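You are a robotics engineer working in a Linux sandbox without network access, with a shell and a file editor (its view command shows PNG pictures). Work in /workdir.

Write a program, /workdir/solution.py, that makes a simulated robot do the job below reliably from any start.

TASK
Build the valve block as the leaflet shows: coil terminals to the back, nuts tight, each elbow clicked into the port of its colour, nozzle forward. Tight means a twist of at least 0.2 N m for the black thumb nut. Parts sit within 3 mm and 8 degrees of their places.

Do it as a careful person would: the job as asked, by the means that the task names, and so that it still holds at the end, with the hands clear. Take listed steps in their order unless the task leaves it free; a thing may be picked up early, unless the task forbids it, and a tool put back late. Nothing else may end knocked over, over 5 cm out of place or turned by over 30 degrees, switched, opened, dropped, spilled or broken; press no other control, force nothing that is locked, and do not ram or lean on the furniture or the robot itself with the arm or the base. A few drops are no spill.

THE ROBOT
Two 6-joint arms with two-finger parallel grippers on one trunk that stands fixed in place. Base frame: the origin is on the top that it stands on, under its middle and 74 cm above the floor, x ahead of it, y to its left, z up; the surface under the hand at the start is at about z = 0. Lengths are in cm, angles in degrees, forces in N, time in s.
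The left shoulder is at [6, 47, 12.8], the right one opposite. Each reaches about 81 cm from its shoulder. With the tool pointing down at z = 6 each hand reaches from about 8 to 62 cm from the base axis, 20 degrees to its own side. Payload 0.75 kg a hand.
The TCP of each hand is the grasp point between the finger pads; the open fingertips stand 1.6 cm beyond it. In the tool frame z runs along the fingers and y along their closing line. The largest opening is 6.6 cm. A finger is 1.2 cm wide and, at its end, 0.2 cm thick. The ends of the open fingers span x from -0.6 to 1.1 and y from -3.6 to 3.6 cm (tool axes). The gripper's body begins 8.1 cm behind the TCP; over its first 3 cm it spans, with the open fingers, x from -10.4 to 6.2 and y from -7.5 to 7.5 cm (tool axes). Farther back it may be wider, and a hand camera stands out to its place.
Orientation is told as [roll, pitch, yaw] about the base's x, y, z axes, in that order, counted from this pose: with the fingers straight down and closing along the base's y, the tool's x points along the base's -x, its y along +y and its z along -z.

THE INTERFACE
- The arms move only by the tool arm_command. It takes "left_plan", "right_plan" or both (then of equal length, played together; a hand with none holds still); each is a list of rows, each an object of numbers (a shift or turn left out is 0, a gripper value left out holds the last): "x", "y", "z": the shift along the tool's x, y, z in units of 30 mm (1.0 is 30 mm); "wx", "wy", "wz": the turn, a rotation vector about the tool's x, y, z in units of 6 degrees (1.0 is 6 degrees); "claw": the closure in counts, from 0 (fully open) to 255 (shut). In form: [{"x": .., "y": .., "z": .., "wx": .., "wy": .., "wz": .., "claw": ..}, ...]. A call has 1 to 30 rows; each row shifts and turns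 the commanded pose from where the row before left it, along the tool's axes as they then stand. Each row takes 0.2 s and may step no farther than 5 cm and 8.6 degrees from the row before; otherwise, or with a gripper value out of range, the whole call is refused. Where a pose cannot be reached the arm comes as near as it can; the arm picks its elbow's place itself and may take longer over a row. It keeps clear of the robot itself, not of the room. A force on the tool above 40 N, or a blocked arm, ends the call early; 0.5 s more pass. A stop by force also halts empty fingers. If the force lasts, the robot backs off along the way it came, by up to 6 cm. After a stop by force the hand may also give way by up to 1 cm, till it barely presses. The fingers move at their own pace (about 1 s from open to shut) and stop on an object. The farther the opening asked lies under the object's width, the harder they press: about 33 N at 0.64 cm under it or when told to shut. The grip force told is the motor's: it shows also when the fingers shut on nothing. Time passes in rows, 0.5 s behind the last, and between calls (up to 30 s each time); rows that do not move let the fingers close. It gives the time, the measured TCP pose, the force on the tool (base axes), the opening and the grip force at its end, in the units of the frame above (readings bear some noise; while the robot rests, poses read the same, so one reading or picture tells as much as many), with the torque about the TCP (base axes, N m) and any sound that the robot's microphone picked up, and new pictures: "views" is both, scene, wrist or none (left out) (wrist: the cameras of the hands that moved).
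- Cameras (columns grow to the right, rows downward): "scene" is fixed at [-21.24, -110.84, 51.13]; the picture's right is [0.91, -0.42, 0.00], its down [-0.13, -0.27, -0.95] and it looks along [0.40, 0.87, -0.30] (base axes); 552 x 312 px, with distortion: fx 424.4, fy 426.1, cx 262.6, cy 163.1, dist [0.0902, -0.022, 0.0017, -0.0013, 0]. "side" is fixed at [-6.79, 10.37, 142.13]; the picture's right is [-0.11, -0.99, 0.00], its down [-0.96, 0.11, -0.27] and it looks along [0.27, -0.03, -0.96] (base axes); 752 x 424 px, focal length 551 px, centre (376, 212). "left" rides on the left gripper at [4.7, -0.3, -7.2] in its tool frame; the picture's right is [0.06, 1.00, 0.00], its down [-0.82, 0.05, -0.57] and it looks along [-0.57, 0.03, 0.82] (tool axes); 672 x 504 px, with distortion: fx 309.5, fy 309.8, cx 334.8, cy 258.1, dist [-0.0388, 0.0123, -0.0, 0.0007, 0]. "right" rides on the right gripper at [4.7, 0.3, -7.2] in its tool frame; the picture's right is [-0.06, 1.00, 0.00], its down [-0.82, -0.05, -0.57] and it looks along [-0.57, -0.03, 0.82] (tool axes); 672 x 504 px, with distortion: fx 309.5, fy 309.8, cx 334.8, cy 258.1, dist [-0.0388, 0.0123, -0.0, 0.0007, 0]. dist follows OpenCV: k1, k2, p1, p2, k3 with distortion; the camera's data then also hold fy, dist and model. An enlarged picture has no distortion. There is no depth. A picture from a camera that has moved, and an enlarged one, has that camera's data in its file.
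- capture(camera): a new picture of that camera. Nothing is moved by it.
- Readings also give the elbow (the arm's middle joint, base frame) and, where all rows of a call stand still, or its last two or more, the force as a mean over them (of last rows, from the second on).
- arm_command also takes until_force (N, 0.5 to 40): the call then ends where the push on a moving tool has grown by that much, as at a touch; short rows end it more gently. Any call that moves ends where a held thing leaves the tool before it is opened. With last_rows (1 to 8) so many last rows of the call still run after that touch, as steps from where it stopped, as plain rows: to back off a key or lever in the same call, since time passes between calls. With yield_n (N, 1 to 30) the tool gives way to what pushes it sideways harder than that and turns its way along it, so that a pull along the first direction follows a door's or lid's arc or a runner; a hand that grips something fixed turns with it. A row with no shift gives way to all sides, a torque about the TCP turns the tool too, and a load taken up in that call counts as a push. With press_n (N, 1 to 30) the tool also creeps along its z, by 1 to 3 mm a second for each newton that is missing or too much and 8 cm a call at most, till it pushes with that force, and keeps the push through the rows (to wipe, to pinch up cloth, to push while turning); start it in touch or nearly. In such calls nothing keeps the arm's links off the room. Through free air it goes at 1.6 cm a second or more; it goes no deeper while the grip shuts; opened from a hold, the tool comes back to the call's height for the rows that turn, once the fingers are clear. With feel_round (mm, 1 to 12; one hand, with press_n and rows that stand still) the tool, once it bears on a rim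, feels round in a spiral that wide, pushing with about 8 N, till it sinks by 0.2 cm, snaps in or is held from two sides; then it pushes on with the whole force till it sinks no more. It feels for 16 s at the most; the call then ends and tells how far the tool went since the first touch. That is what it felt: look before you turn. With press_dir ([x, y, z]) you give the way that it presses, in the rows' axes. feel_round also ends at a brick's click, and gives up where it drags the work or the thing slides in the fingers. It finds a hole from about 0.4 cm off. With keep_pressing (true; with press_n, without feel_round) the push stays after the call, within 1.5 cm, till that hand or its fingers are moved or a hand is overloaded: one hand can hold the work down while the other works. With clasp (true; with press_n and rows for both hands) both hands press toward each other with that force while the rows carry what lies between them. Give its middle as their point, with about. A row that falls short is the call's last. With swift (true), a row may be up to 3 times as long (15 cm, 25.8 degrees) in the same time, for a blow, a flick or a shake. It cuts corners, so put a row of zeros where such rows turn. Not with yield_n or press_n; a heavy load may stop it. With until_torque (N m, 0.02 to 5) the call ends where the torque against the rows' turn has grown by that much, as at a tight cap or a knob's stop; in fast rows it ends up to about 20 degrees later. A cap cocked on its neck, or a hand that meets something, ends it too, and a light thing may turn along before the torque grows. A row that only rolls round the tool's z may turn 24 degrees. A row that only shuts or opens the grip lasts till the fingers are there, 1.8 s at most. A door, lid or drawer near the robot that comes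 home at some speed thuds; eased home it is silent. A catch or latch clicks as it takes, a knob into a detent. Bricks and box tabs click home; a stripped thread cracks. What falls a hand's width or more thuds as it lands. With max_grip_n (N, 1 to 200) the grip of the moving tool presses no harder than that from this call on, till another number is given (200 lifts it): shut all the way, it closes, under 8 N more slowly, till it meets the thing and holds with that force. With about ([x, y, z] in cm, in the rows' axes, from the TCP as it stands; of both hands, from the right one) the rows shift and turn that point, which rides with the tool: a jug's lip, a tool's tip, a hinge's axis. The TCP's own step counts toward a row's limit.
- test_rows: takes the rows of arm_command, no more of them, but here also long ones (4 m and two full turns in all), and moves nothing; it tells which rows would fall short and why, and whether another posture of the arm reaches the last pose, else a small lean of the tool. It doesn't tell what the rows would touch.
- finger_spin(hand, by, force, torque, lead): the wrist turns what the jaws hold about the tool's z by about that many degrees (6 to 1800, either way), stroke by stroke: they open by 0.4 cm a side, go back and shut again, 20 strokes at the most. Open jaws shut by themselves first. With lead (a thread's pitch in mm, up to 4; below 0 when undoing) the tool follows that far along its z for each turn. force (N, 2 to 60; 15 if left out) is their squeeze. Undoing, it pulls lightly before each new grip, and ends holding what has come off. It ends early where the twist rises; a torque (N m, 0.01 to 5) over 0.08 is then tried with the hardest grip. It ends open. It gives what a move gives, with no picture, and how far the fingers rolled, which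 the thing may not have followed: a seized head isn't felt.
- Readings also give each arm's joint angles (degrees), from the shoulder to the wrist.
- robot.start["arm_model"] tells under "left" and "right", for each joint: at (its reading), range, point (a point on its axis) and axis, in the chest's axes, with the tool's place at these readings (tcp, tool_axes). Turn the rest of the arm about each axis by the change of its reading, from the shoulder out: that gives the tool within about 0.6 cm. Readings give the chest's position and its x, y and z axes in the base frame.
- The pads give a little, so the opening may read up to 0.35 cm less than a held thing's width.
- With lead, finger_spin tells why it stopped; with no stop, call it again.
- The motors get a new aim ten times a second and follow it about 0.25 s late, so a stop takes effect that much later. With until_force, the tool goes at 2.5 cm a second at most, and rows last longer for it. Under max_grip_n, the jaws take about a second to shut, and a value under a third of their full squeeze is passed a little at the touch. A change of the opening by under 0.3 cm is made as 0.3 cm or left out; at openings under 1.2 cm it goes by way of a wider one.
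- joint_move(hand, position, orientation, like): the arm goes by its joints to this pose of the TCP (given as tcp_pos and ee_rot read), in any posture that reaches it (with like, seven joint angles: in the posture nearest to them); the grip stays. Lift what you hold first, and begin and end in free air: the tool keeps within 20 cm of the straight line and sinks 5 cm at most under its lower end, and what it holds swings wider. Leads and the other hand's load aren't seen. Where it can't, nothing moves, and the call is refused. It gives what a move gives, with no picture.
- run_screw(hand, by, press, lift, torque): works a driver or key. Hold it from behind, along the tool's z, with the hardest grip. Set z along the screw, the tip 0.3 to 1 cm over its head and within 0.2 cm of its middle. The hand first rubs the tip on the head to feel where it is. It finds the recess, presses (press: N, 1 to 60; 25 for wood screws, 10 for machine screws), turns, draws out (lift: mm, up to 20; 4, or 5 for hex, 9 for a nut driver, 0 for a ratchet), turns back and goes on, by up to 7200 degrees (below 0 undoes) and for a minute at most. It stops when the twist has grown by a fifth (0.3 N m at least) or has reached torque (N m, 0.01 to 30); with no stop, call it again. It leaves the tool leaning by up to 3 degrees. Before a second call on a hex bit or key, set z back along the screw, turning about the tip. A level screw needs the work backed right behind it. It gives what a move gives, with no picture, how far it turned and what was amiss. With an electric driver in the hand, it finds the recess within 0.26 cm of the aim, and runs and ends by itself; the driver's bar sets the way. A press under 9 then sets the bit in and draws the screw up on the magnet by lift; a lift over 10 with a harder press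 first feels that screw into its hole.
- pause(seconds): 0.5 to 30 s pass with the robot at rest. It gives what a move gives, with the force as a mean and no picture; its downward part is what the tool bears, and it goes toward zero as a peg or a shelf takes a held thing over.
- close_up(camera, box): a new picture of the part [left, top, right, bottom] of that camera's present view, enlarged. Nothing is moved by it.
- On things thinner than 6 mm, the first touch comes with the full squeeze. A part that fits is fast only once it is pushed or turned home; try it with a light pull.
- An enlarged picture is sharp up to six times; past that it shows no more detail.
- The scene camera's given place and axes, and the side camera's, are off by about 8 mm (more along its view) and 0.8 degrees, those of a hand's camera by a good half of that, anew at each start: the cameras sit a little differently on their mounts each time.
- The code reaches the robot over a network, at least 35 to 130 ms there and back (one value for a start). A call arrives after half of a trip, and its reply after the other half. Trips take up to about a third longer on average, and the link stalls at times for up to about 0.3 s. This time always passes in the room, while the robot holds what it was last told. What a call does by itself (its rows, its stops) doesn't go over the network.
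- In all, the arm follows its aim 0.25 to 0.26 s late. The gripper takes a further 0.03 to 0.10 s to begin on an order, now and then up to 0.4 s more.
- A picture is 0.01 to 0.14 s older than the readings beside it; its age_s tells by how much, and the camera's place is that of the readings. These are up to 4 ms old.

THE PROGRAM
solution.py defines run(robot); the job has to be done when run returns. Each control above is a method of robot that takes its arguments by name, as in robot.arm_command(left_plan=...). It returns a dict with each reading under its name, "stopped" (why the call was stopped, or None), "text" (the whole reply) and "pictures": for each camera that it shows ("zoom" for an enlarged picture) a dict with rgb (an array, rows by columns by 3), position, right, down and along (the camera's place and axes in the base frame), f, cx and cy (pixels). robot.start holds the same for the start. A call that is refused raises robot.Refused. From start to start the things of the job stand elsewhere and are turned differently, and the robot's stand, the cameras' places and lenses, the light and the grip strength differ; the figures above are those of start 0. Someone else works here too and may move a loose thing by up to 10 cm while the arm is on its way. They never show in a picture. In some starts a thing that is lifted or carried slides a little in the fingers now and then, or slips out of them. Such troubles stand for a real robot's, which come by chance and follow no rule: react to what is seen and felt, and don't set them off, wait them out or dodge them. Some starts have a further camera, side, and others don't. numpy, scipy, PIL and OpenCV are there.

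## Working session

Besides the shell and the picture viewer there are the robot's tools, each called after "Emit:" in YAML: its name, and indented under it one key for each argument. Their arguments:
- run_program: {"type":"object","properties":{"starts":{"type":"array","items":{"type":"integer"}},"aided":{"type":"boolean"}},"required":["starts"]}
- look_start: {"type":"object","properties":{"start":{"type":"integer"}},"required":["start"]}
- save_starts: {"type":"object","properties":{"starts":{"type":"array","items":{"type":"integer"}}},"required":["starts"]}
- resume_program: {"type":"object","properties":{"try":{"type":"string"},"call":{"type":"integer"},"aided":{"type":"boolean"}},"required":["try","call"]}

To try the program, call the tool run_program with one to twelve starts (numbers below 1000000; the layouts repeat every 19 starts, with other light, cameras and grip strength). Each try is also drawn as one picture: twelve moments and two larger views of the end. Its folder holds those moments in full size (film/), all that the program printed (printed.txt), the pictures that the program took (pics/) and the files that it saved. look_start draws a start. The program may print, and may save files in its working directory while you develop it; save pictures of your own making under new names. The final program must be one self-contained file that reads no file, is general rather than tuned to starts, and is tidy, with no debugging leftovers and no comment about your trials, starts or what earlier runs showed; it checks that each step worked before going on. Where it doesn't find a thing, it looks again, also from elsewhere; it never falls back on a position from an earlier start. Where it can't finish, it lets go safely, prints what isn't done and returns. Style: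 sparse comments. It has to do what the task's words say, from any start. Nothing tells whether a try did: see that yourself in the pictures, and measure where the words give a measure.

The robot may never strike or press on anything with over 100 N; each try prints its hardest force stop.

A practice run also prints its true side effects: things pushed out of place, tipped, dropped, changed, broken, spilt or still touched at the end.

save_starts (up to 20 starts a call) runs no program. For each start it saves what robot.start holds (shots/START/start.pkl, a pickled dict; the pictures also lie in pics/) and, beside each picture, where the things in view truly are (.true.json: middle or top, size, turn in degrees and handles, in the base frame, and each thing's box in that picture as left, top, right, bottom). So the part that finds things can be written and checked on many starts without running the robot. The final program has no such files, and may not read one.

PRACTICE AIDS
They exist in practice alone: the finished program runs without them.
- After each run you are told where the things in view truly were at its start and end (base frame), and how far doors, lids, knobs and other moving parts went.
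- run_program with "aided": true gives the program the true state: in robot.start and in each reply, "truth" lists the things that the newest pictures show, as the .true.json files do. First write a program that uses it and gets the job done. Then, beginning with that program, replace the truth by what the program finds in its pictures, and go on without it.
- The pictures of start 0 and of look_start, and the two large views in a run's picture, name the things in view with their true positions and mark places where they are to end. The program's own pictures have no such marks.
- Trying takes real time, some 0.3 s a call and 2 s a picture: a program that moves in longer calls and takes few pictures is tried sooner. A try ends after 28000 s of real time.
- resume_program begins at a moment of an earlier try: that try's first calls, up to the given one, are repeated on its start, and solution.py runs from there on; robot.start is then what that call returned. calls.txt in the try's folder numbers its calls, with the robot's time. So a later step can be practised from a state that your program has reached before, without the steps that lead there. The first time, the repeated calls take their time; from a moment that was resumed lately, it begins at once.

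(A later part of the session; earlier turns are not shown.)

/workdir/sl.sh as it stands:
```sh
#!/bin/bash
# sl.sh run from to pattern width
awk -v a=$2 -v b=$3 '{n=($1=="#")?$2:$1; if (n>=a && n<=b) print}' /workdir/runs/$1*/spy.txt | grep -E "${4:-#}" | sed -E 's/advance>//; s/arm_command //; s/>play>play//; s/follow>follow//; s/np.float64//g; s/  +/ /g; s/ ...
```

```bash
cd /workdir; cat mv.py | head -30; ./sl.sh 055_start50 386 476 '.' 230 | grep -v test_rows | head -120
```

```text
import sys,glob
from PIL import Image,ImageDraw
d=glob.glob('/workdir/runs/%s*'%sys.argv[1])[0];cols=int(sys.argv[2]);w=int(sys.argv[3]);ims=[]
for n in sys.argv[4:]:
    im=Image.open('%s/v%03d.jpg'%(d,int(n))).convert('RGB');im=im.resize((w,w*3//4),Image.LANCZOS);ImageDraw.Draw(im).text((3,3),n,fill=(255,255,0));ims.append(im)
o=Image.new('RGB',(cols*w,-(-len(ims)//cols)*(w*3//4)))
for i,im in enumerate(ims):o.paste(im,(i%cols*w,i//cols*(w*3//4)))
o.save('/tmp/a.png')
386 None build>fit_all>attempt>sight_load>look>look capture {'camera': 'left'} 
 # 386 in hand 0.78 [-0.16 0.01 -0.01 -0.04 -0.14 0.17 0. ]
388 543.8 build>fit_all>attempt>put>travel> {'left_plan': 13} [41.89, 3.64, 11.66] [-0.5, -4.0, -93.1] [-6.9, 8.7, -3.5] 2.11 
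 # 388 put final [41.69 0.01 5.9 ] 2.5 0.0
389 None build>fit_all>attempt>put>sight_load>look>look capture {'camera': 'left'} 
 # 389 in hand 0.72 [ 0. -0. -0.01 0. 0.11 0.03 -0. ]
390 None build>fit_all>attempt>put>thread>look>look capture {'camera': 'left'} 
 # 390 target 0.03 118 [-0.03 -0.04 0.01 0. 0.01 0.09 -0. ]
391 545.8 build>fit_all>attempt>put>thread>insert>move> {'left_plan': 4} [42.08, 3.33, 10.52] [-0.5, -3.8, -93.1] [-6.6, 8.8, -2.7] 2.11 
392 547.0 build>fit_all>attempt>put>thread>insert>nudge {'left_plan': 3} [42.01, 3.4, 10.42] [-0.5, -3.4, -93.0] [-6.2, 7.1, -2.8] 2.11 
393 548.1 build>fit_all>attempt>put>thread>insert>nudge {'left_plan': 3} [41.98, 3.46, 9.67] [-0.7, -3.3, -93.0] [4.2, -4.1, -0.1] 2.11 
394 549.3 build>fit_all>attempt>put>thread>insert>nudge {'left_plan': 3} [41.98, 3.45, 8.88] [-0.6, -3.3, -93.1] [2.5, -2.3, 0.5] 2.11 
395 550.7 build>fit_all>attempt>put>thread>insert>nudge {'left_plan': 3} [42.59, 3.5, 8.58] [0.3, -4.1, -92.7] [9.2, -8.0, 8.0] 2.11 
396 551.9 build>fit_all>attempt>put>thread>insert>nudge {'left_plan': 3} [42.41, 3.48, 8.62] [-0.1, -4.4, -93.1] [7.8, -5.8, 10.0] 2.11 
397 557.4 build>fit_all>attempt>put>thread>insert>stir {'left_plan': 24} [42.01, 3.46, 8.76] [-0.9, -4.2, -93.5] [-4.2, 6.5, 5.9] 2.11 
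398 558.5 build>fit_all>attempt>put>thread>insert>nudge {'left_plan': 3} [42.4, 3.5, 8.62] [-0.5, -4.7, -93.2] [8.1, -6.3, 10.9] 2.11 
399 564.0 build>fit_all>attempt>put>thread>insert>stir {'left_plan': 24} [42.55, 3.55, 8.54] [-0.1, -4.6, -93.1] [0.6, 3.2, 7.7] 2.11 
400 565.4 build>fit_all>attempt>put>thread>insert>nudge {'left_plan': 3} [42.38, 3.55, 8.6] [-0.9, -5.1, -92.9] [0.0, 1.7, 9.0] 2.11 
401 570.8 build>fit_all>attempt>put>thread>insert>stir {'left_plan': 24} [42.25, 3.58, 8.64] [-1.2, -5.4, -92.9] [0.9, 2.9, 10.1] 2.11 
402 572.0 build>fit_all>attempt>put>thread>insert>nudge {'left_plan': 3} [42.26, 3.58, 8.64] [-1.2, -5.4, -92.9] [4.8, -1.3, 11.7] 2.11 
403 577.4 build>fit_all>attempt>put>thread>insert>stir {'left_plan': 24} [42.77, 3.88, 8.16] [-1.1, -5.4, -92.4] [5.7, -1.9, 8.1] 2.11 
404 578.6 build>fit_all>attempt>put>thread>insert>nudge {'left_plan': 3} [42.78, 3.9, 8.14] [-1.7, -6.0, -92.4] [11.9, -5.1, 11.8] 2.11 
405 584.0 build>fit_all>attempt>put>thread>insert>stir {'left_plan': 24} [43.0, 4.04, 7.89] [-1.9, -6.3, -92.5] [15.5, -7.7, 11.8] 2.11 
406 585.1 build>fit_all>attempt>put>thread>insert>nudge {'left_plan': 3} [42.98, 4.06, 7.9] [-2.8, -7.1, -92.3] [15.5, -5.8, 10.0] 2.11 
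407 590.5 build>fit_all>attempt>put>thread>insert>stir {'left_plan': 24} [42.96, 4.09, 7.92] [-3.4, -7.5, -92.1] [10.9, -1.5, 8.2] 2.11 
408 591.7 build>fit_all>attempt>put>thread>insert>nudge {'left_plan': 3} [42.96, 4.12, 7.92] [-4.2, -8.3, -92.0] [18.1, -6.8, 12.9] 2.11 
 # 408 STUCK 0: 1.7 -1.1 0.24 -3.9 F1; 0: -0.0 -0.1 0.16 -11.7 F2; 0: 6.6 0.2 0.64 -14.2 F9; 0: 4.5 -0.1 0.22 -13.6 F11; 1: 4.2 0.1 0.09 -13.5 F12; 2: 4.1 0.5 0.36 -13.5 F10; 3: 2.8 0.7 0.34 -12.9 F13; 4: 8.2 3.8 0.80 -17.6 F13; 5
409 592.8 build>fit_all>attempt>put>thread>push {'left_plan': 3} [43.11, 3.83, 7.83] [-3.3, -9.0, -92.1] [8.1, 2.3, 2.3] 2.11 
410 595.0 build>fit_all>attempt>put>thread>move> {'left_plan': 8} [42.14, 3.65, 10.69] [-0.6, -3.2, -91.8] [-4.9, 7.3, -2.7] 2.14 
411 None build>fit_all>attempt>put>thread>sight_load>look>look capture {'camera': 'left'} 
 # 411 slid? 0.37 0.41 [ 0.23 0.01 0.06 -0.43 2.34 -1.25]
 # 411 in hand 0.37 [-0.06 0.03 0.15 -0.04 -0.51 -0.86 0. ]
412 None build>fit_all>attempt>put>thread>look>look capture {'camera': 'left'} 
 # 412 target 0.55 104 [ 0.34 -0.05 -0.01 -0.05 -0.13 -0.23 0. ]
413 597.9 build>fit_all>attempt>put>thread>insert>settle {'left_plan': 2} [42.53, 3.49, 10.72] [0.2, -3.8, -93.6] [-2.5, 5.7, -1.7] 2.14 
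414 599.1 build>fit_all>attempt>put>thread>insert>move> {'left_plan': 3} [42.59, 3.67, 10.46] [0.2, -3.3, -93.8] [8.7, -7.7, 0.8] 2.14 
415 600.2 build>fit_all>attempt>put>thread>insert>nudge {'left_plan': 3} [42.48, 4.29, 10.47] [-0.9, -2.3, -94.0] [-0.6, 3.8, -1.5] 2.14 
416 601.4 build>fit_all>attempt>put>thread>insert>nudge {'left_plan': 3} [42.63, 4.2, 10.03] [-1.1, -3.5, -93.7] [4.5, 1.1, -1.1] 2.14 
417 602.5 build>fit_all>attempt>put>thread>insert>nudge {'left_plan': 3} [42.65, 3.67, 9.79] [-1.3, -5.6, -93.6] [10.4, -4.7, 6.2] 2.16 
418 608.0 build>fit_all>attempt>put>thread>insert>stir {'left_plan': 24} [42.55, 3.64, 9.74] [-1.5, -5.8, -93.7] [6.6, -2.3, 5.3] 2.18 
419 609.1 build>fit_all>attempt>put>thread>insert>nudge {'left_plan': 3} [42.54, 3.64, 9.74] [-1.6, -5.9, -93.7] [6.9, -2.2, 3.4] 2.18 
420 610.5 build>fit_all>attempt>put>thread>insert>nudge {'left_plan': 3} [42.35, 3.67, 9.68] [-2.2, -6.0, -93.8] [8.3, -1.6, 4.2] 2.21 
421 611.6 build>fit_all>attempt>put>thread>insert>nudge {'left_plan': 3} [42.25, 3.52, 9.44] [-2.5, -6.4, -93.9] [8.9, -4.9, 3.3] 2.21 
422 612.8 build>fit_all>attempt>put>thread>insert>nudge {'left_plan': 3} [42.31, 3.49, 8.61] [-2.2, -6.7, -94.4] [10.2, -6.0, 4.8] 2.21 
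423 613.9 build>fit_all>attempt>put>thread>insert>nudge {'left_plan': 3} [42.35, 3.49, 8.12] [-1.9, -6.9, -94.5] [11.5, -6.8, 9.1] 2.21 
424 615.1 build>fit_all>attempt>put>thread>insert>nudge {'left_plan': 3} [42.34, 3.49, 8.11] [-1.8, -7.0, -94.5] [11.7, -7.7, 9.7] 2.21 
425 620.5 build>fit_all>attempt>put>thread>insert>stir {'left_plan': 24} [42.33, 3.5, 8.1] [-2.1, -7.0, -94.5] [9.9, -5.5, 7.4] 2.21 
426 621.6 build>fit_all>attempt>put>thread>insert>nudge {'left_plan': 3} [42.33, 3.5, 8.09] [-2.0, -7.0, -94.4] [8.7, -4.7, 13.1] 2.21 
427 627.0 build>fit_all>attempt>put>thread>insert>stir {'left_plan': 24} [42.29, 3.5, 8.03] [-1.8, -7.3, -94.7] [5.6, -0.7, 9.4] 2.21 
428 628.2 build>fit_all>attempt>put>thread>insert>nudge {'left_plan': 3} [42.29, 3.5, 8.03] [-1.8, -7.3, -94.7] [2.8, 2.1, 12.4] 2.21 
429 633.6 build>fit_all>attempt>put>thread>insert>stir {'left_plan': 24} [42.3, 3.44, 7.96] [-2.0, -7.2, -94.1] [2.4, 1.9, 10.2] 2.18 
430 634.8 build>fit_all>attempt>put>thread>insert>nudge {'left_plan': 3} [42.29, 3.44, 7.95] [-1.9, -7.3, -94.1] [7.6, -2.0, 15.5] 2.18 
431 640.2 build>fit_all>attempt>put>thread>insert>stir {'left_plan': 24} [42.27, 3.49, 7.87] [-1.7, -7.3, -94.3] [7.3, -2.3, 15.8] 2.18 
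432 641.3 build>fit_all>attempt>put>thread>insert>nudge {'left_plan': 3} [42.27, 3.49, 7.87] [-1.7, -7.3, -94.3] [8.7, -2.3, 14.4] 2.18 
433 646.7 build>fit_all>attempt>put>thread>insert>stir {'left_plan': 24} [42.25, 3.52, 7.85] [-1.8, -7.3, -94.3] [6.1, 0.2, 14.1] 2.18 
434 647.9 build>fit_all>attempt>put>thread>insert>nudge {'left_plan': 3} [42.25, 3.52, 7.85] [-1.9, -7.3, -94.3] [1.8, 3.9, 12.4] 2.18 
 # 434 STUCK 0: 5.1 5.9 0.61 -1.3 F-2; 0: 5.3 0.1 0.70 -2.4 F5; 1: 4.1 -0.3 0.58 -2.7 F3; 1: 1.9 -0.0 0.43 -3.3 F3; 1: 0.8 -1.6 0.30 -5.5 F2; 1: 0.4 -0.4 -0.16 -13.6 F4; 1: 0.9 -0.4 -0.22 -18.3 F8; 1: 0.8 -0.4 -0.21 -18.3 F9; 2: 0
435 649.1 build>fit_all>attempt>put>thread>push {'left_plan': 3} [42.25, 3.52, 7.87] [-1.9, -7.3, -94.3] [0.2, 4.2, 3.1] 2.18 
436 651.2 build>fit_all>attempt>put>thread>move> {'left_plan': 8} [42.02, 4.1, 11.0] [-0.8, -2.6, -93.7] [-4.5, 8.0, -4.4] 2.16 
437 None build>fit_all>attempt>put>thread>sight_load>look>look capture {'camera': 'left'} 
 # 437 slid? 0.42 0.42 [ 0.06 0.03 -0.25 -1.19 2.46 -1.25]
 # 437 in hand 0.69 [-0.12 -0.04 -0.18 -0.22 2.8 -0.6 -0. ]
438 None build>fit_all>attempt>put>thread>look>look capture {'camera': 'left'} 
 # 438 target 0.83 87 [ 0.09 -0.04 0.05 -0.11 -0.03 -1.25 -0. ]
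439 654.2 build>fit_all>attempt>put>thread>insert>settle {'left_plan': 2} [42.17, 4.0, 10.6] [-0.7, -3.4, -94.0] [10.7, -9.3, 0.8] 2.16 
440 656.1 build>fit_all>attempt>put>thread>insert>move> {'left_plan': 7} [42.51, 4.1, 10.15] [-1.5, -8.5, -96.2] [12.3, -9.5, -1.5] 2.18 
441 657.3 build>fit_all>attempt>put>thread>insert>nudge {'left_plan': 3} [42.44, 4.13, 10.12] [-1.9, -9.0, -96.4] [12.6, -8.7, -0.8] 2.18 
442 658.4 build>fit_all>attempt>put>thread>insert>nudge {'left_plan': 3} [42.33, 4.08, 10.19] [-2.7, -10.0, -96.6] [8.8, -2.6, -0.9] 2.21 
443 659.6 build>fit_all>attempt>put>thread>insert>nudge {'left_plan': 3} [42.29, 3.96, 10.18] [-2.6, -11.1, -96.6] [7.0, -1.2, -1.1] 2.21 
444 660.7 build>fit_all>attempt>put>thread>insert>nudge {'left_plan': 3} [42.29, 3.91, 10.16] [-2.5, -11.8, -97.1] [10.2, -3.6, 6.3] 2.23 
445 666.1 build>fit_all>attempt>put>thread>insert>stir {'left_plan': 24} [41.8, 3.57, 9.92] [-3.2, -12.4, -97.4] [6.9, -2.2, 0.6] 2.28 
446 667.3 build>fit_all>attempt>put>thread>insert>nudge {'left_plan': 3} [41.88, 3.57, 9.62] [-2.8, -12.4, -97.4] [8.3, -3.5, 0.9] 2.28 
447 668.4 build>fit_all>attempt>put>thread>insert>nudge {'left_plan': 3} [41.89, 3.57, 9.57] [-2.8, -12.3, -97.4] [3.0, 1.7, 0.5] 2.26 
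448 669.6 build>fit_all>attempt>put>thread>insert>nudge {'left_plan': 3} [41.99, 3.58, 9.29] [-2.4, -12.2, -97.4] [2.0, 2.4, 0.6] 2.26 
449 670.7 build>fit_all>attempt>put>thread>insert>nudge {'left_plan': 3} [42.05, 3.6, 8.92] [-2.2, -12.1, -97.3] [11.3, -7.5, 4.4] 2.26 
450 672.0 build>fit_all>attempt>put>thread>insert>nudge {'left_plan': 3} [42.1, 3.59, 8.52] [-2.0, -12.2, -97.2] [8.2, -3.8, 4.7] 2.26 
451 673.2 build>fit_all>attempt>put>thread>insert>nudge {'left_plan': 3} [42.1, 3.61, 8.18] [-1.7, -12.2, -97.2] [8.5, -3.9, 4.8] 2.26 
452 674.4 build>fit_all>attempt>put>thread>insert>nudge {'left_plan': 3} [42.13, 3.61, 7.88] [-1.6, -12.3, -97.1] [9.3, -4.8, 11.1] 2.26 
453 675.5 build>fit_all>attempt>put>thread>insert>nudge {'left_plan': 3} [42.13, 3.61, 7.87] [-1.6, -12.3, -97.1] [8.6, -5.8, 10.1] 2.26 
454 680.9 build>fit_all>attempt>put>thread>insert>stir {'left_plan': 24} [42.12, 3.62, 7.84] [-1.7, -12.5, -97.0] [7.7, -3.0, 11.0] 2.26 
455 682.1 build>fit_all>attempt>put>thread>insert>nudge {'left_plan': 3} [42.12, 3.62, 7.84] [-1.7, -12.6, -96.9] [2.6, 1.9, 6.3] 2.26 
456 683.3 build>fit_all>attempt>put>thread>insert>nudge {'left_plan': 3} [42.12, 3.62, 7.84] [-1.7, -12.6, -96.9] [5.0, -0.3, 10.5] 2.26 
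457 688.7 build>fit_all>attempt>put>thread>insert>stir {'left_plan': 24} [42.12, 3.63, 7.83] [-1.7, -12.9, -97.5] [5.2, 1.6, 11.6] 2.28 
458 689.8 build>fit_all>attempt>put>thread>insert>nudge {'left_plan': 3} [42.12, 3.62, 7.82] [-1.7, -12.9, -97.5] [5.6, 0.0, 12.6] 2.28 
459 695.2 build>fit_all>attempt>put>thread>insert>stir {'left_plan': 24} [42.08, 3.66, 7.79] [-1.9, -13.0, -96.9] [7.9, -2.6, 14.0] 2.28 
460 696.4 build>fit_all>attempt>put>thread>insert>nudge {'left_plan': 3} [42.07, 3.66, 7.8] [-1.9, -13.0, -96.9] [1.8, 2.8, 11.0] 2.28 
461 701.8 build>fit_all>attempt>put>thread>insert>stir {'left_plan': 24} [41.98, 3.72, 7.78] [-2.2, -12.8, -97.1] [5.0, 1.2, 10.6] 2.28 
462 702.9 build>fit_all>attempt>put>thread>insert>nudge {'left_plan': 3} [42.0, 3.71, 7.77] [-2.1, -12.9, -97.1] [5.8, 1.2, 12.2] 2.28 
463 708.3 build>fit_all>attempt>put>thread>insert>stir {'left_plan': 24} [41.99, 3.74, 7.69] [-2.1, -13.1, -97.4] [1.1, 5.1, 12.2] 2.3 
464 709.5 build>fit_all>attempt>put>thread>insert>nudge {'left_plan': 3} [41.99, 3.73, 7.69] [-2.1, -13.1, -97.4] [1.9, 4.1, 12.7] 2.3 
 # 464 STUCK 0: 3.9 3.5 0.44 5.0 F0; 0: 3.6 2.1 0.46 5.6 F-0; 0: 3.3 1.5 -0.02 5.9 F7; 1: -1.1 -2.0 -0.37 0.8 F2; 1: -1.0 -2.0 -0.36 0.2 F2; 1: 0.2 -1.9 -0.28 -2.6 F2; 1: 0.9 -1.6 -0.14 -6.3 F5; 1: 0.6 -0.1 0.00 -10.2 F6; 1: 0.7 0
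465 710.7 build>fit_all>attempt>put>thread>push {'left_plan': 3} [42.02, 3.71, 7.7] [-2.2, -13.0, -97.5] [-3.1, 9.4, 0.4] 2.3 
466 712.6 build>fit_all>attempt>put>thread>move> {'left_plan': 7} [40.37, 3.1, 11.02] [-1.9, -8.3, -97.9] [-3.9, 5.7, -2.5] 2.11 
467 None build>fit_all>attempt>put>thread>sight_load>look>look capture {'camera': 'left'} 
 # 467 slid? 0.18 0.41 [ 0.04 -0.05 -0.19 0.27 11.86 1.29]
 # 467 in hand 0.41 [-0.04 -0.01 -0.06 0.06 -0.49 0.1 -0. ]
 # 467 TROUBLE the bar does not go in
 # 467 TROUBLE there is nowhere to put the bar
468 718.9 build>fit_all>attempt>recover>move> {'left_plan': 15, 'until_force': 6} [40.31, 3.11, 10.69] [-2.0, -8.3, -98.3] [-1.6, 1.7, -2.7] 2.11 stopped in row 2 (left hand): the force on the tool changed by as much as was asked;
469 720.3 build>fit_all>attempt>recover>release>grip {'left_plan': 1} [40.3, 3.12, 10.71] [-2.1, -8.3, -98.0] [-1.5, 3.1, -0.8] 3.62 
470 721.7 build>fit_all>attempt>recover>release>move> {'left_plan': 4} [40.41, 3.59, 13.57] [-2.4, -8.3, -97.7] [-0.9, 1.5, -2.8] 3.62 
471 None build>fit_all>attempt>recover>confirm>sight_left>look>look close_up {'camera': 'left'} 
 # 471 target 0.97 257 [ 0.02 0.02 -0. 0.13 0.25 -0.09 -0. ]
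 # 471 left bar 0.18 [0.56 1.85] [ 0.11 0.06 0.56 1.13 -0.07 1.85 -0. ] [0.18 0.16]
473 725.8 build>fit_all>attempt>recover>confirm>sight_left>view>travel> {'left_plan': 14} [39.63, 0.81, 12.86] [13.6, 16.8, -142.8] [5.1, -8.1, 0.7] 6.6 
474 None build>fit_all>attempt>recover>confirm>sight_left>view>look>look capture {'camera': 'left'} 
 # 474 target 0.95 264 [-0.01 0.05 -0.03 0.07 0.09 -0.01 0. ]
 # 474 left bar 0.23 [0.62 0.05] [ 0.07 -0.02 0.12 0.56 0.21 0.05 -0. ] [0.23 0.23]
476 728.6 build>fit_all>attempt>recover>view>travel> {'left_plan': 8} [35.3, 1.84, 18.14] [-3.2, 30.7, -164.0] [-3.1, 8.3, -2.2] 6.6 
```

```bash
cd /workdir; ls runs/055_start50 | grep -E "^v(38[6-9]|39|4[0-7])" | tr '\n' ' '; python3 mv.py 055_start50 3 660 389 390 411 412 437 438
```

```text
v386.jpg v389.jpg v390.jpg v411.jpg v412.jpg v437.jpg v438.jpg v467.jpg v471.jpg v474.jpg 
```

View /tmp/a.png

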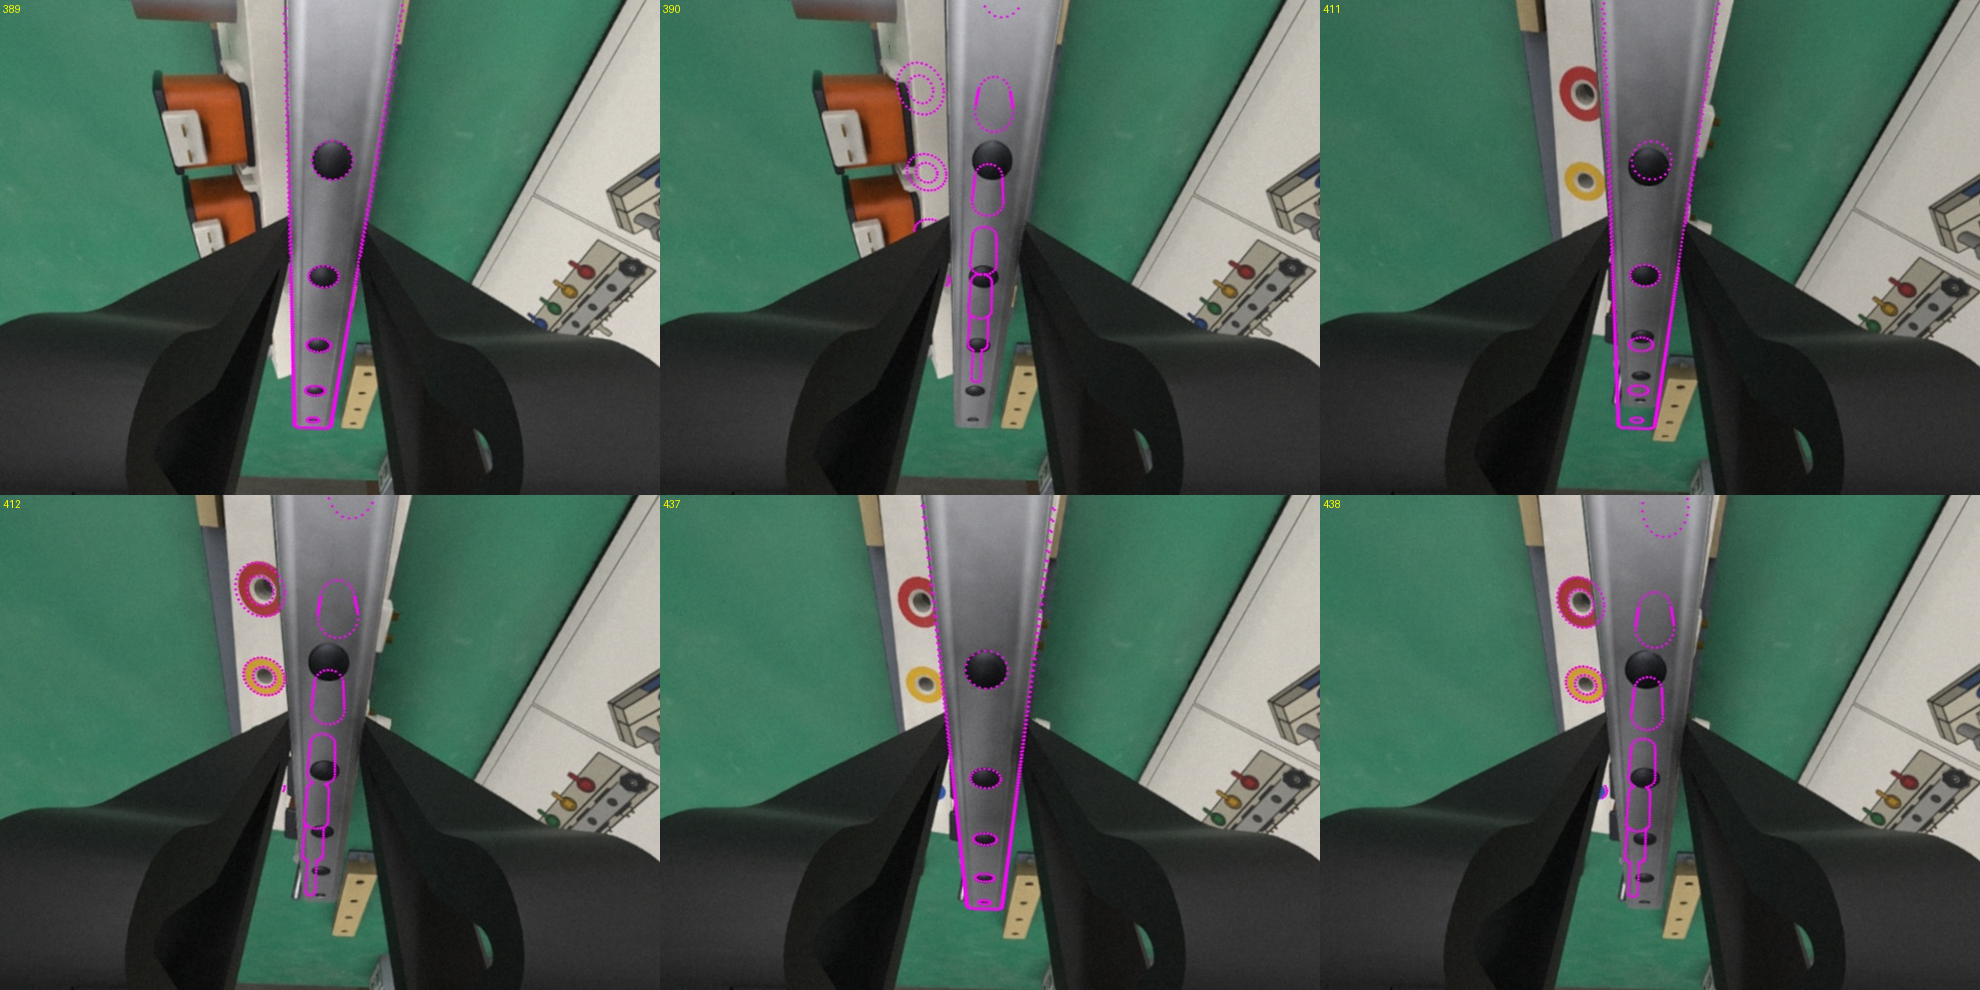

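```bash
cd /workdir; ./sl.sh 055_start50 335 389 '.' 250 | sed 's/build>fit_all>attempt>//'; ls runs/055_start50 | grep -E "^v(3[3-8])" | tr '\n' ' '
```

```text
335 468.4 put>travel> {'right_plan': 30} [41.69, -5.78, 11.91] [1.9, -18.0, -2.1] [5.1, 7.0, -1.0] 2.74 
336 469.8 put>travel> {'right_plan': 4} [42.06, -6.26, 11.21] [1.3, -19.4, -3.2] [0.9, 1.5, 1.3] 2.74 
 # 336 put final [41.66 -5.99 3.4 ] 2.3 0.0
337 None put>sight_load>look>look close_up {'camera': 'right'} 
 # 337 in hand 0.62 [ 0.02 0. -0.02 -0.12 -0.04 -0.03 -0. ]
338 None put>thread>look>look capture {'camera': 'right'} 
 # 338 target 0.82 167 [ 0.02 -0.02 0. 0.07 0.06 0.01 -0. ]
339 471.8 put>thread>insert>move> {'right_plan': 4} [41.83, -6.17, 10.05] [1.2, -19.0, -2.6] [-1.3, -1.0, 0.3] 2.74 
340 472.9 put>thread>insert>nudge {'right_plan': 3} [41.87, -6.05, 9.72] [1.1, -18.9, -2.4] [0.3, 0.6, 0.5] 2.74 
341 474.1 put>thread>insert>nudge {'right_plan': 3} [41.82, -6.09, 9.16] [1.2, -18.9, -2.2] [1.5, 1.7, 1.0] 2.74 
342 475.2 put>thread>insert>nudge {'right_plan': 3} [41.85, -6.1, 8.63] [1.0, -18.8, -2.3] [-2.1, -3.2, -0.4] 2.74 
343 476.4 put>thread>insert>nudge {'right_plan': 3} [41.88, -6.07, 7.62] [1.1, -19.0, -2.6] [0.4, 1.4, 1.7] 2.74 
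344 477.6 put>thread>insert>nudge {'right_plan': 3} [41.86, -6.11, 6.73] [1.2, -19.1, -2.7] [1.5, 0.8, 1.5] 2.74 
 # 344 INSERTED 0: -0.5 0.1 0.43 -1.6 F1; 0: -0.3 -0.1 0.28 -6.9 F-1; 0: 0.4 0.4 0.06 -17.0 F1; 0: 0.2 0.1 0.04 -25.9 F1; -0.29
345 478.7 put>leave>push {'right_plan': 3} [41.86, -6.13, 6.61] [1.1, -19.0, -2.7] [-3.0, -2.9, 1.3] 2.74 
346 479.7 put>leave>release>grip {'right_plan': 1} [41.88, -6.09, 6.54] [1.1, -19.1, -2.6] [-1.1, -1.6, 2.7] 3.72 
347 481.2 put>leave>release>move> {'right_plan': 5} [40.9, -6.48, 8.54] [-0.3, -18.2, -2.2] [-0.8, -0.5, -2.9] 3.74 
 # 347 released 3.74 [-0.8 -0.5 -2.9]
348 None put>leave>confirm>sight_left>look>look close_up {'camera': 'right'} 
 # 348 target 0.74 210 [-0. -0.02 0.01 -0.01 -0.03 -0.05 -0. ]
 # 348 left coil 0.5 [-0.05 0.07] [ 0. -0.02 -0.05 0.23 0.47 0.07 0. ] [0.5 0.18]
 # 348 === checkpoint bar
349 None next_part>inspect>view>use>park>travel>route test_rows {'right_plan': 9} every row is in reach
350 487.1 next_part>inspect>view>use>park>travel> {'right_plan': 22} [23.77, -38.15, 28.38] [2.9, -0.1, -0.6] [2.0, 0.9, 2.1] 6.6 
351 None next_part>inspect>view>travel>route test_rows {'left_plan': 9} every row is in reach
352 491.9 next_part>inspect>view>travel> {'left_plan': 21} [48.55, 8.03, 9.08] [-14.2, 13.4, 57.2] [-5.6, 5.7, -1.4] 6.6 
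353 None next_part>inspect>view>look>look capture {'camera': 'left'} 
354 None next_part>inspect>look>look close_up {'camera': 'left'} 
 # 354 inspect bar [49.4 4.86 0.45] 0.84/0.85/0.0 0.83/0.86/0.0 0.19/0.06/0.0 0.18/0.13/0.0 0.14/0.06/0.0 [ 0.08 0.21 0.02 -0.14 -0.21 -1.79 -0. ]
355 None pick>travel>route test_rows {'left_plan': 10} every row is in reach
356 505.7 pick>travel> {'left_plan': 30} [48.97, 8.59, 8.82] [4.9, -4.6, -86.4] [-6.6, 7.3, -1.2] 3.19 
357 508.0 pick>travel> {'left_plan': 9} [49.25, 8.6, 4.47] [6.1, -3.5, -94.9] [1.5, -1.5, 1.2] 3.19 
 # 357 pick left cost 18.7 tilt 8.06 width 2.2 3.2 True False
358 None pick>look>look capture {'camera': 'left'} 
 # 358 hover 0.8 [ 0.04 0. -0.03 0.27 -0.64 0.02 0. ]
359 509.4 pick>move> {'left_plan': 3} [49.56, 8.26, 3.08] [6.4, -3.5, -94.9] [-3.2, 4.9, -0.1] 3.19 
360 510.4 pick>settle {'left_plan': 2} [49.55, 8.5, 2.69] [6.5, -2.9, -95.0] [7.0, -6.0, -0.5] 3.19 
361 511.4 pick>settle {'left_plan': 2} [49.24, 8.75, 2.63] [5.5, -2.2, -95.1] [1.1, -0.5, -2.1] 3.19 
362 512.3 pick>settle {'left_plan': 2} [49.45, 8.34, 3.7] [6.6, -3.6, -95.4] [6.1, -4.4, -1.0] 3.19 
363 513.9 pick>move> {'left_plan': 5} [49.9, 8.13, 2.4] [7.5, -3.9, -95.3] [1.7, -1.2, 1.2] 3.19 
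364 514.9 pick>settle {'left_plan': 2} [49.69, 8.28, 2.05] [7.1, -4.2, -94.8] [2.3, -2.4, 3.2] 3.19 
365 515.8 pick>settle {'left_plan': 2} [49.64, 8.33, 2.03] [7.1, -4.5, -94.9] [8.2, -5.2, 8.9] 3.19 
366 517.0 pick>push {'left_plan': 3} [49.7, 8.21, 2.1] [7.6, -4.7, -95.4] [-4.1, 3.0, 0.9] 3.19 
367 517.9 pick>grip {'left_plan': 1} [49.76, 8.19, 2.12] [7.8, -4.8, -95.5] [-0.4, -0.9, 3.4] 2.14 
 # 367 gripped [-0.19 0.21 -0.43 -1. -1.44 0.14] 2.14 2.2 [-0.4 -0.9 3.4]
368 520.1 lift>move> {'left_plan': 5, 'until_force': 20} [49.29, 8.56, 3.94] [6.3, -3.7, -95.6] [0.2, 0.8, -4.1] 2.14 
369 None sight_load>look>look capture {'camera': 'left'} 
 # 369 in hand 0.78 [-0.24 0.02 -0.12 -0.07 -0.98 0.19 -0. ]
370 None put>travel>route test_rows {'left_plan': 10} every row is in reach
371 525.3 put>travel> {'left_plan': 21} [25.19, 8.23, 4.08] [8.0, -5.2, -63.1] [0.3, -0.7, 1.1] 2.14 
 # 371 put stop [26. 6. 0.] 0.0 4
372 None put>sight_load>look>look capture {'camera': 'left'} 
 # 372 in hand 0.8 [ 0.02 -0.03 0.01 -2.26 -1.27 0.02 -0. ]
373 526.9 put>move> {'left_plan': 4} [25.03, 8.89, 2.25] [4.9, -2.9, -63.0] [-0.7, -0.3, 5.7] 2.14 
374 527.8 put>leave>release>grip {'left_plan': 1} [24.99, 8.83, 2.15] [4.3, -3.1, -63.0] [-0.8, 0.1, 1.4] 3.62 
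375 529.4 put>leave>release>move> {'left_plan': 5} [24.71, 9.09, 5.25] [4.5, -2.4, -62.8] [0.5, -1.3, -2.8] 3.62 
 # 375 released 3.62 [ 0.5 -1.3 -2.8]
376 None put>leave>confirm>sight_left>look>look close_up {'camera': 'left'} 
 # 376 left bar 0.77 [0.05 0.12] [ 0.14 0.22 0.05 0.2 0.18 0.12 -0. ] [0.77]
 # 376 === checkpoint bar
377 None pick>travel>route test_rows {'left_plan': 10} every row is in reach
378 531.9 pick>travel> {'left_plan': 7} [25.11, 8.83, 4.86] [1.3, -4.2, -63.1] [0.0, -1.3, 2.2] 4.03 
 # 378 pick left cost 2.92 tilt 5.0 width 2.2 4.0 True True
379 None pick>look>look capture {'camera': 'left'} 
 # 379 hover 0.84 [ 0.12 0.25 0.04 0.27 0.12 0.09 -0. ]
380 533.3 pick>move> {'left_plan': 3} [25.06, 9.17, 3.29] [0.9, -3.5, -63.1] [0.1, -0.9, 2.4] 4.03 
381 534.3 pick>settle {'left_plan': 2} [24.86, 9.28, 3.24] [0.4, -3.1, -63.2] [2.2, -4.3, -1.3] 4.03 
382 535.9 pick>move> {'left_plan': 5} [24.92, 9.14, 1.66] [0.6, -3.3, -63.1] [1.3, -0.1, 9.1] 4.03 
383 537.0 pick>push {'left_plan': 3} [24.91, 9.14, 1.66] [0.7, -3.5, -63.0] [-0.6, 0.9, 0.0] 4.03 
384 538.2 pick>grip {'left_plan': 1} [24.92, 9.13, 1.67] [0.7, -3.5, -63.0] [-0.4, 0.9, 0.2] 2.11 
 # 384 gripped [ 0.1 0.02 0.07 0.03 0.02 -0.41] 2.11 2.2 [-0.4 0.9 0.2]
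385 540.4 lift>move> {'left_plan': 5, 'until_force': 20} [24.82, 9.34, 4.07] [0.7, -2.7, -63.2] [0.1, -0.4, -4.6] 2.11 
386 None sight_load>look>look capture {'camera': 'left'} 
 # 386 in hand 0.78 [-0.16 0.01 -0.01 -0.04 -0.14 0.17 0. ]
387 None put>travel>route test_rows {'left_plan': 10} every row is in reach
388 543.8 put>travel> {'left_plan': 13} [41.89, 3.64, 11.66] [-0.5, -4.0, -93.1] [-6.9, 8.7, -3.5] 2.11 
 # 388 put final [41.69 0.01 5.9 ] 2.5 0.0
389 None put>sight_load>look>look capture {'camera': 'left'} 
 # 389 in hand 0.72 [ 0. -0. -0.01 0. 0.11 0.03 -0. ]
v333.jpg v337.jpg v338.jpg v348.jpg v354.jpg v358.jpg v369.jpg v372.jpg v376.jpg v379.jpg v386.jpg v389.jpg 
```

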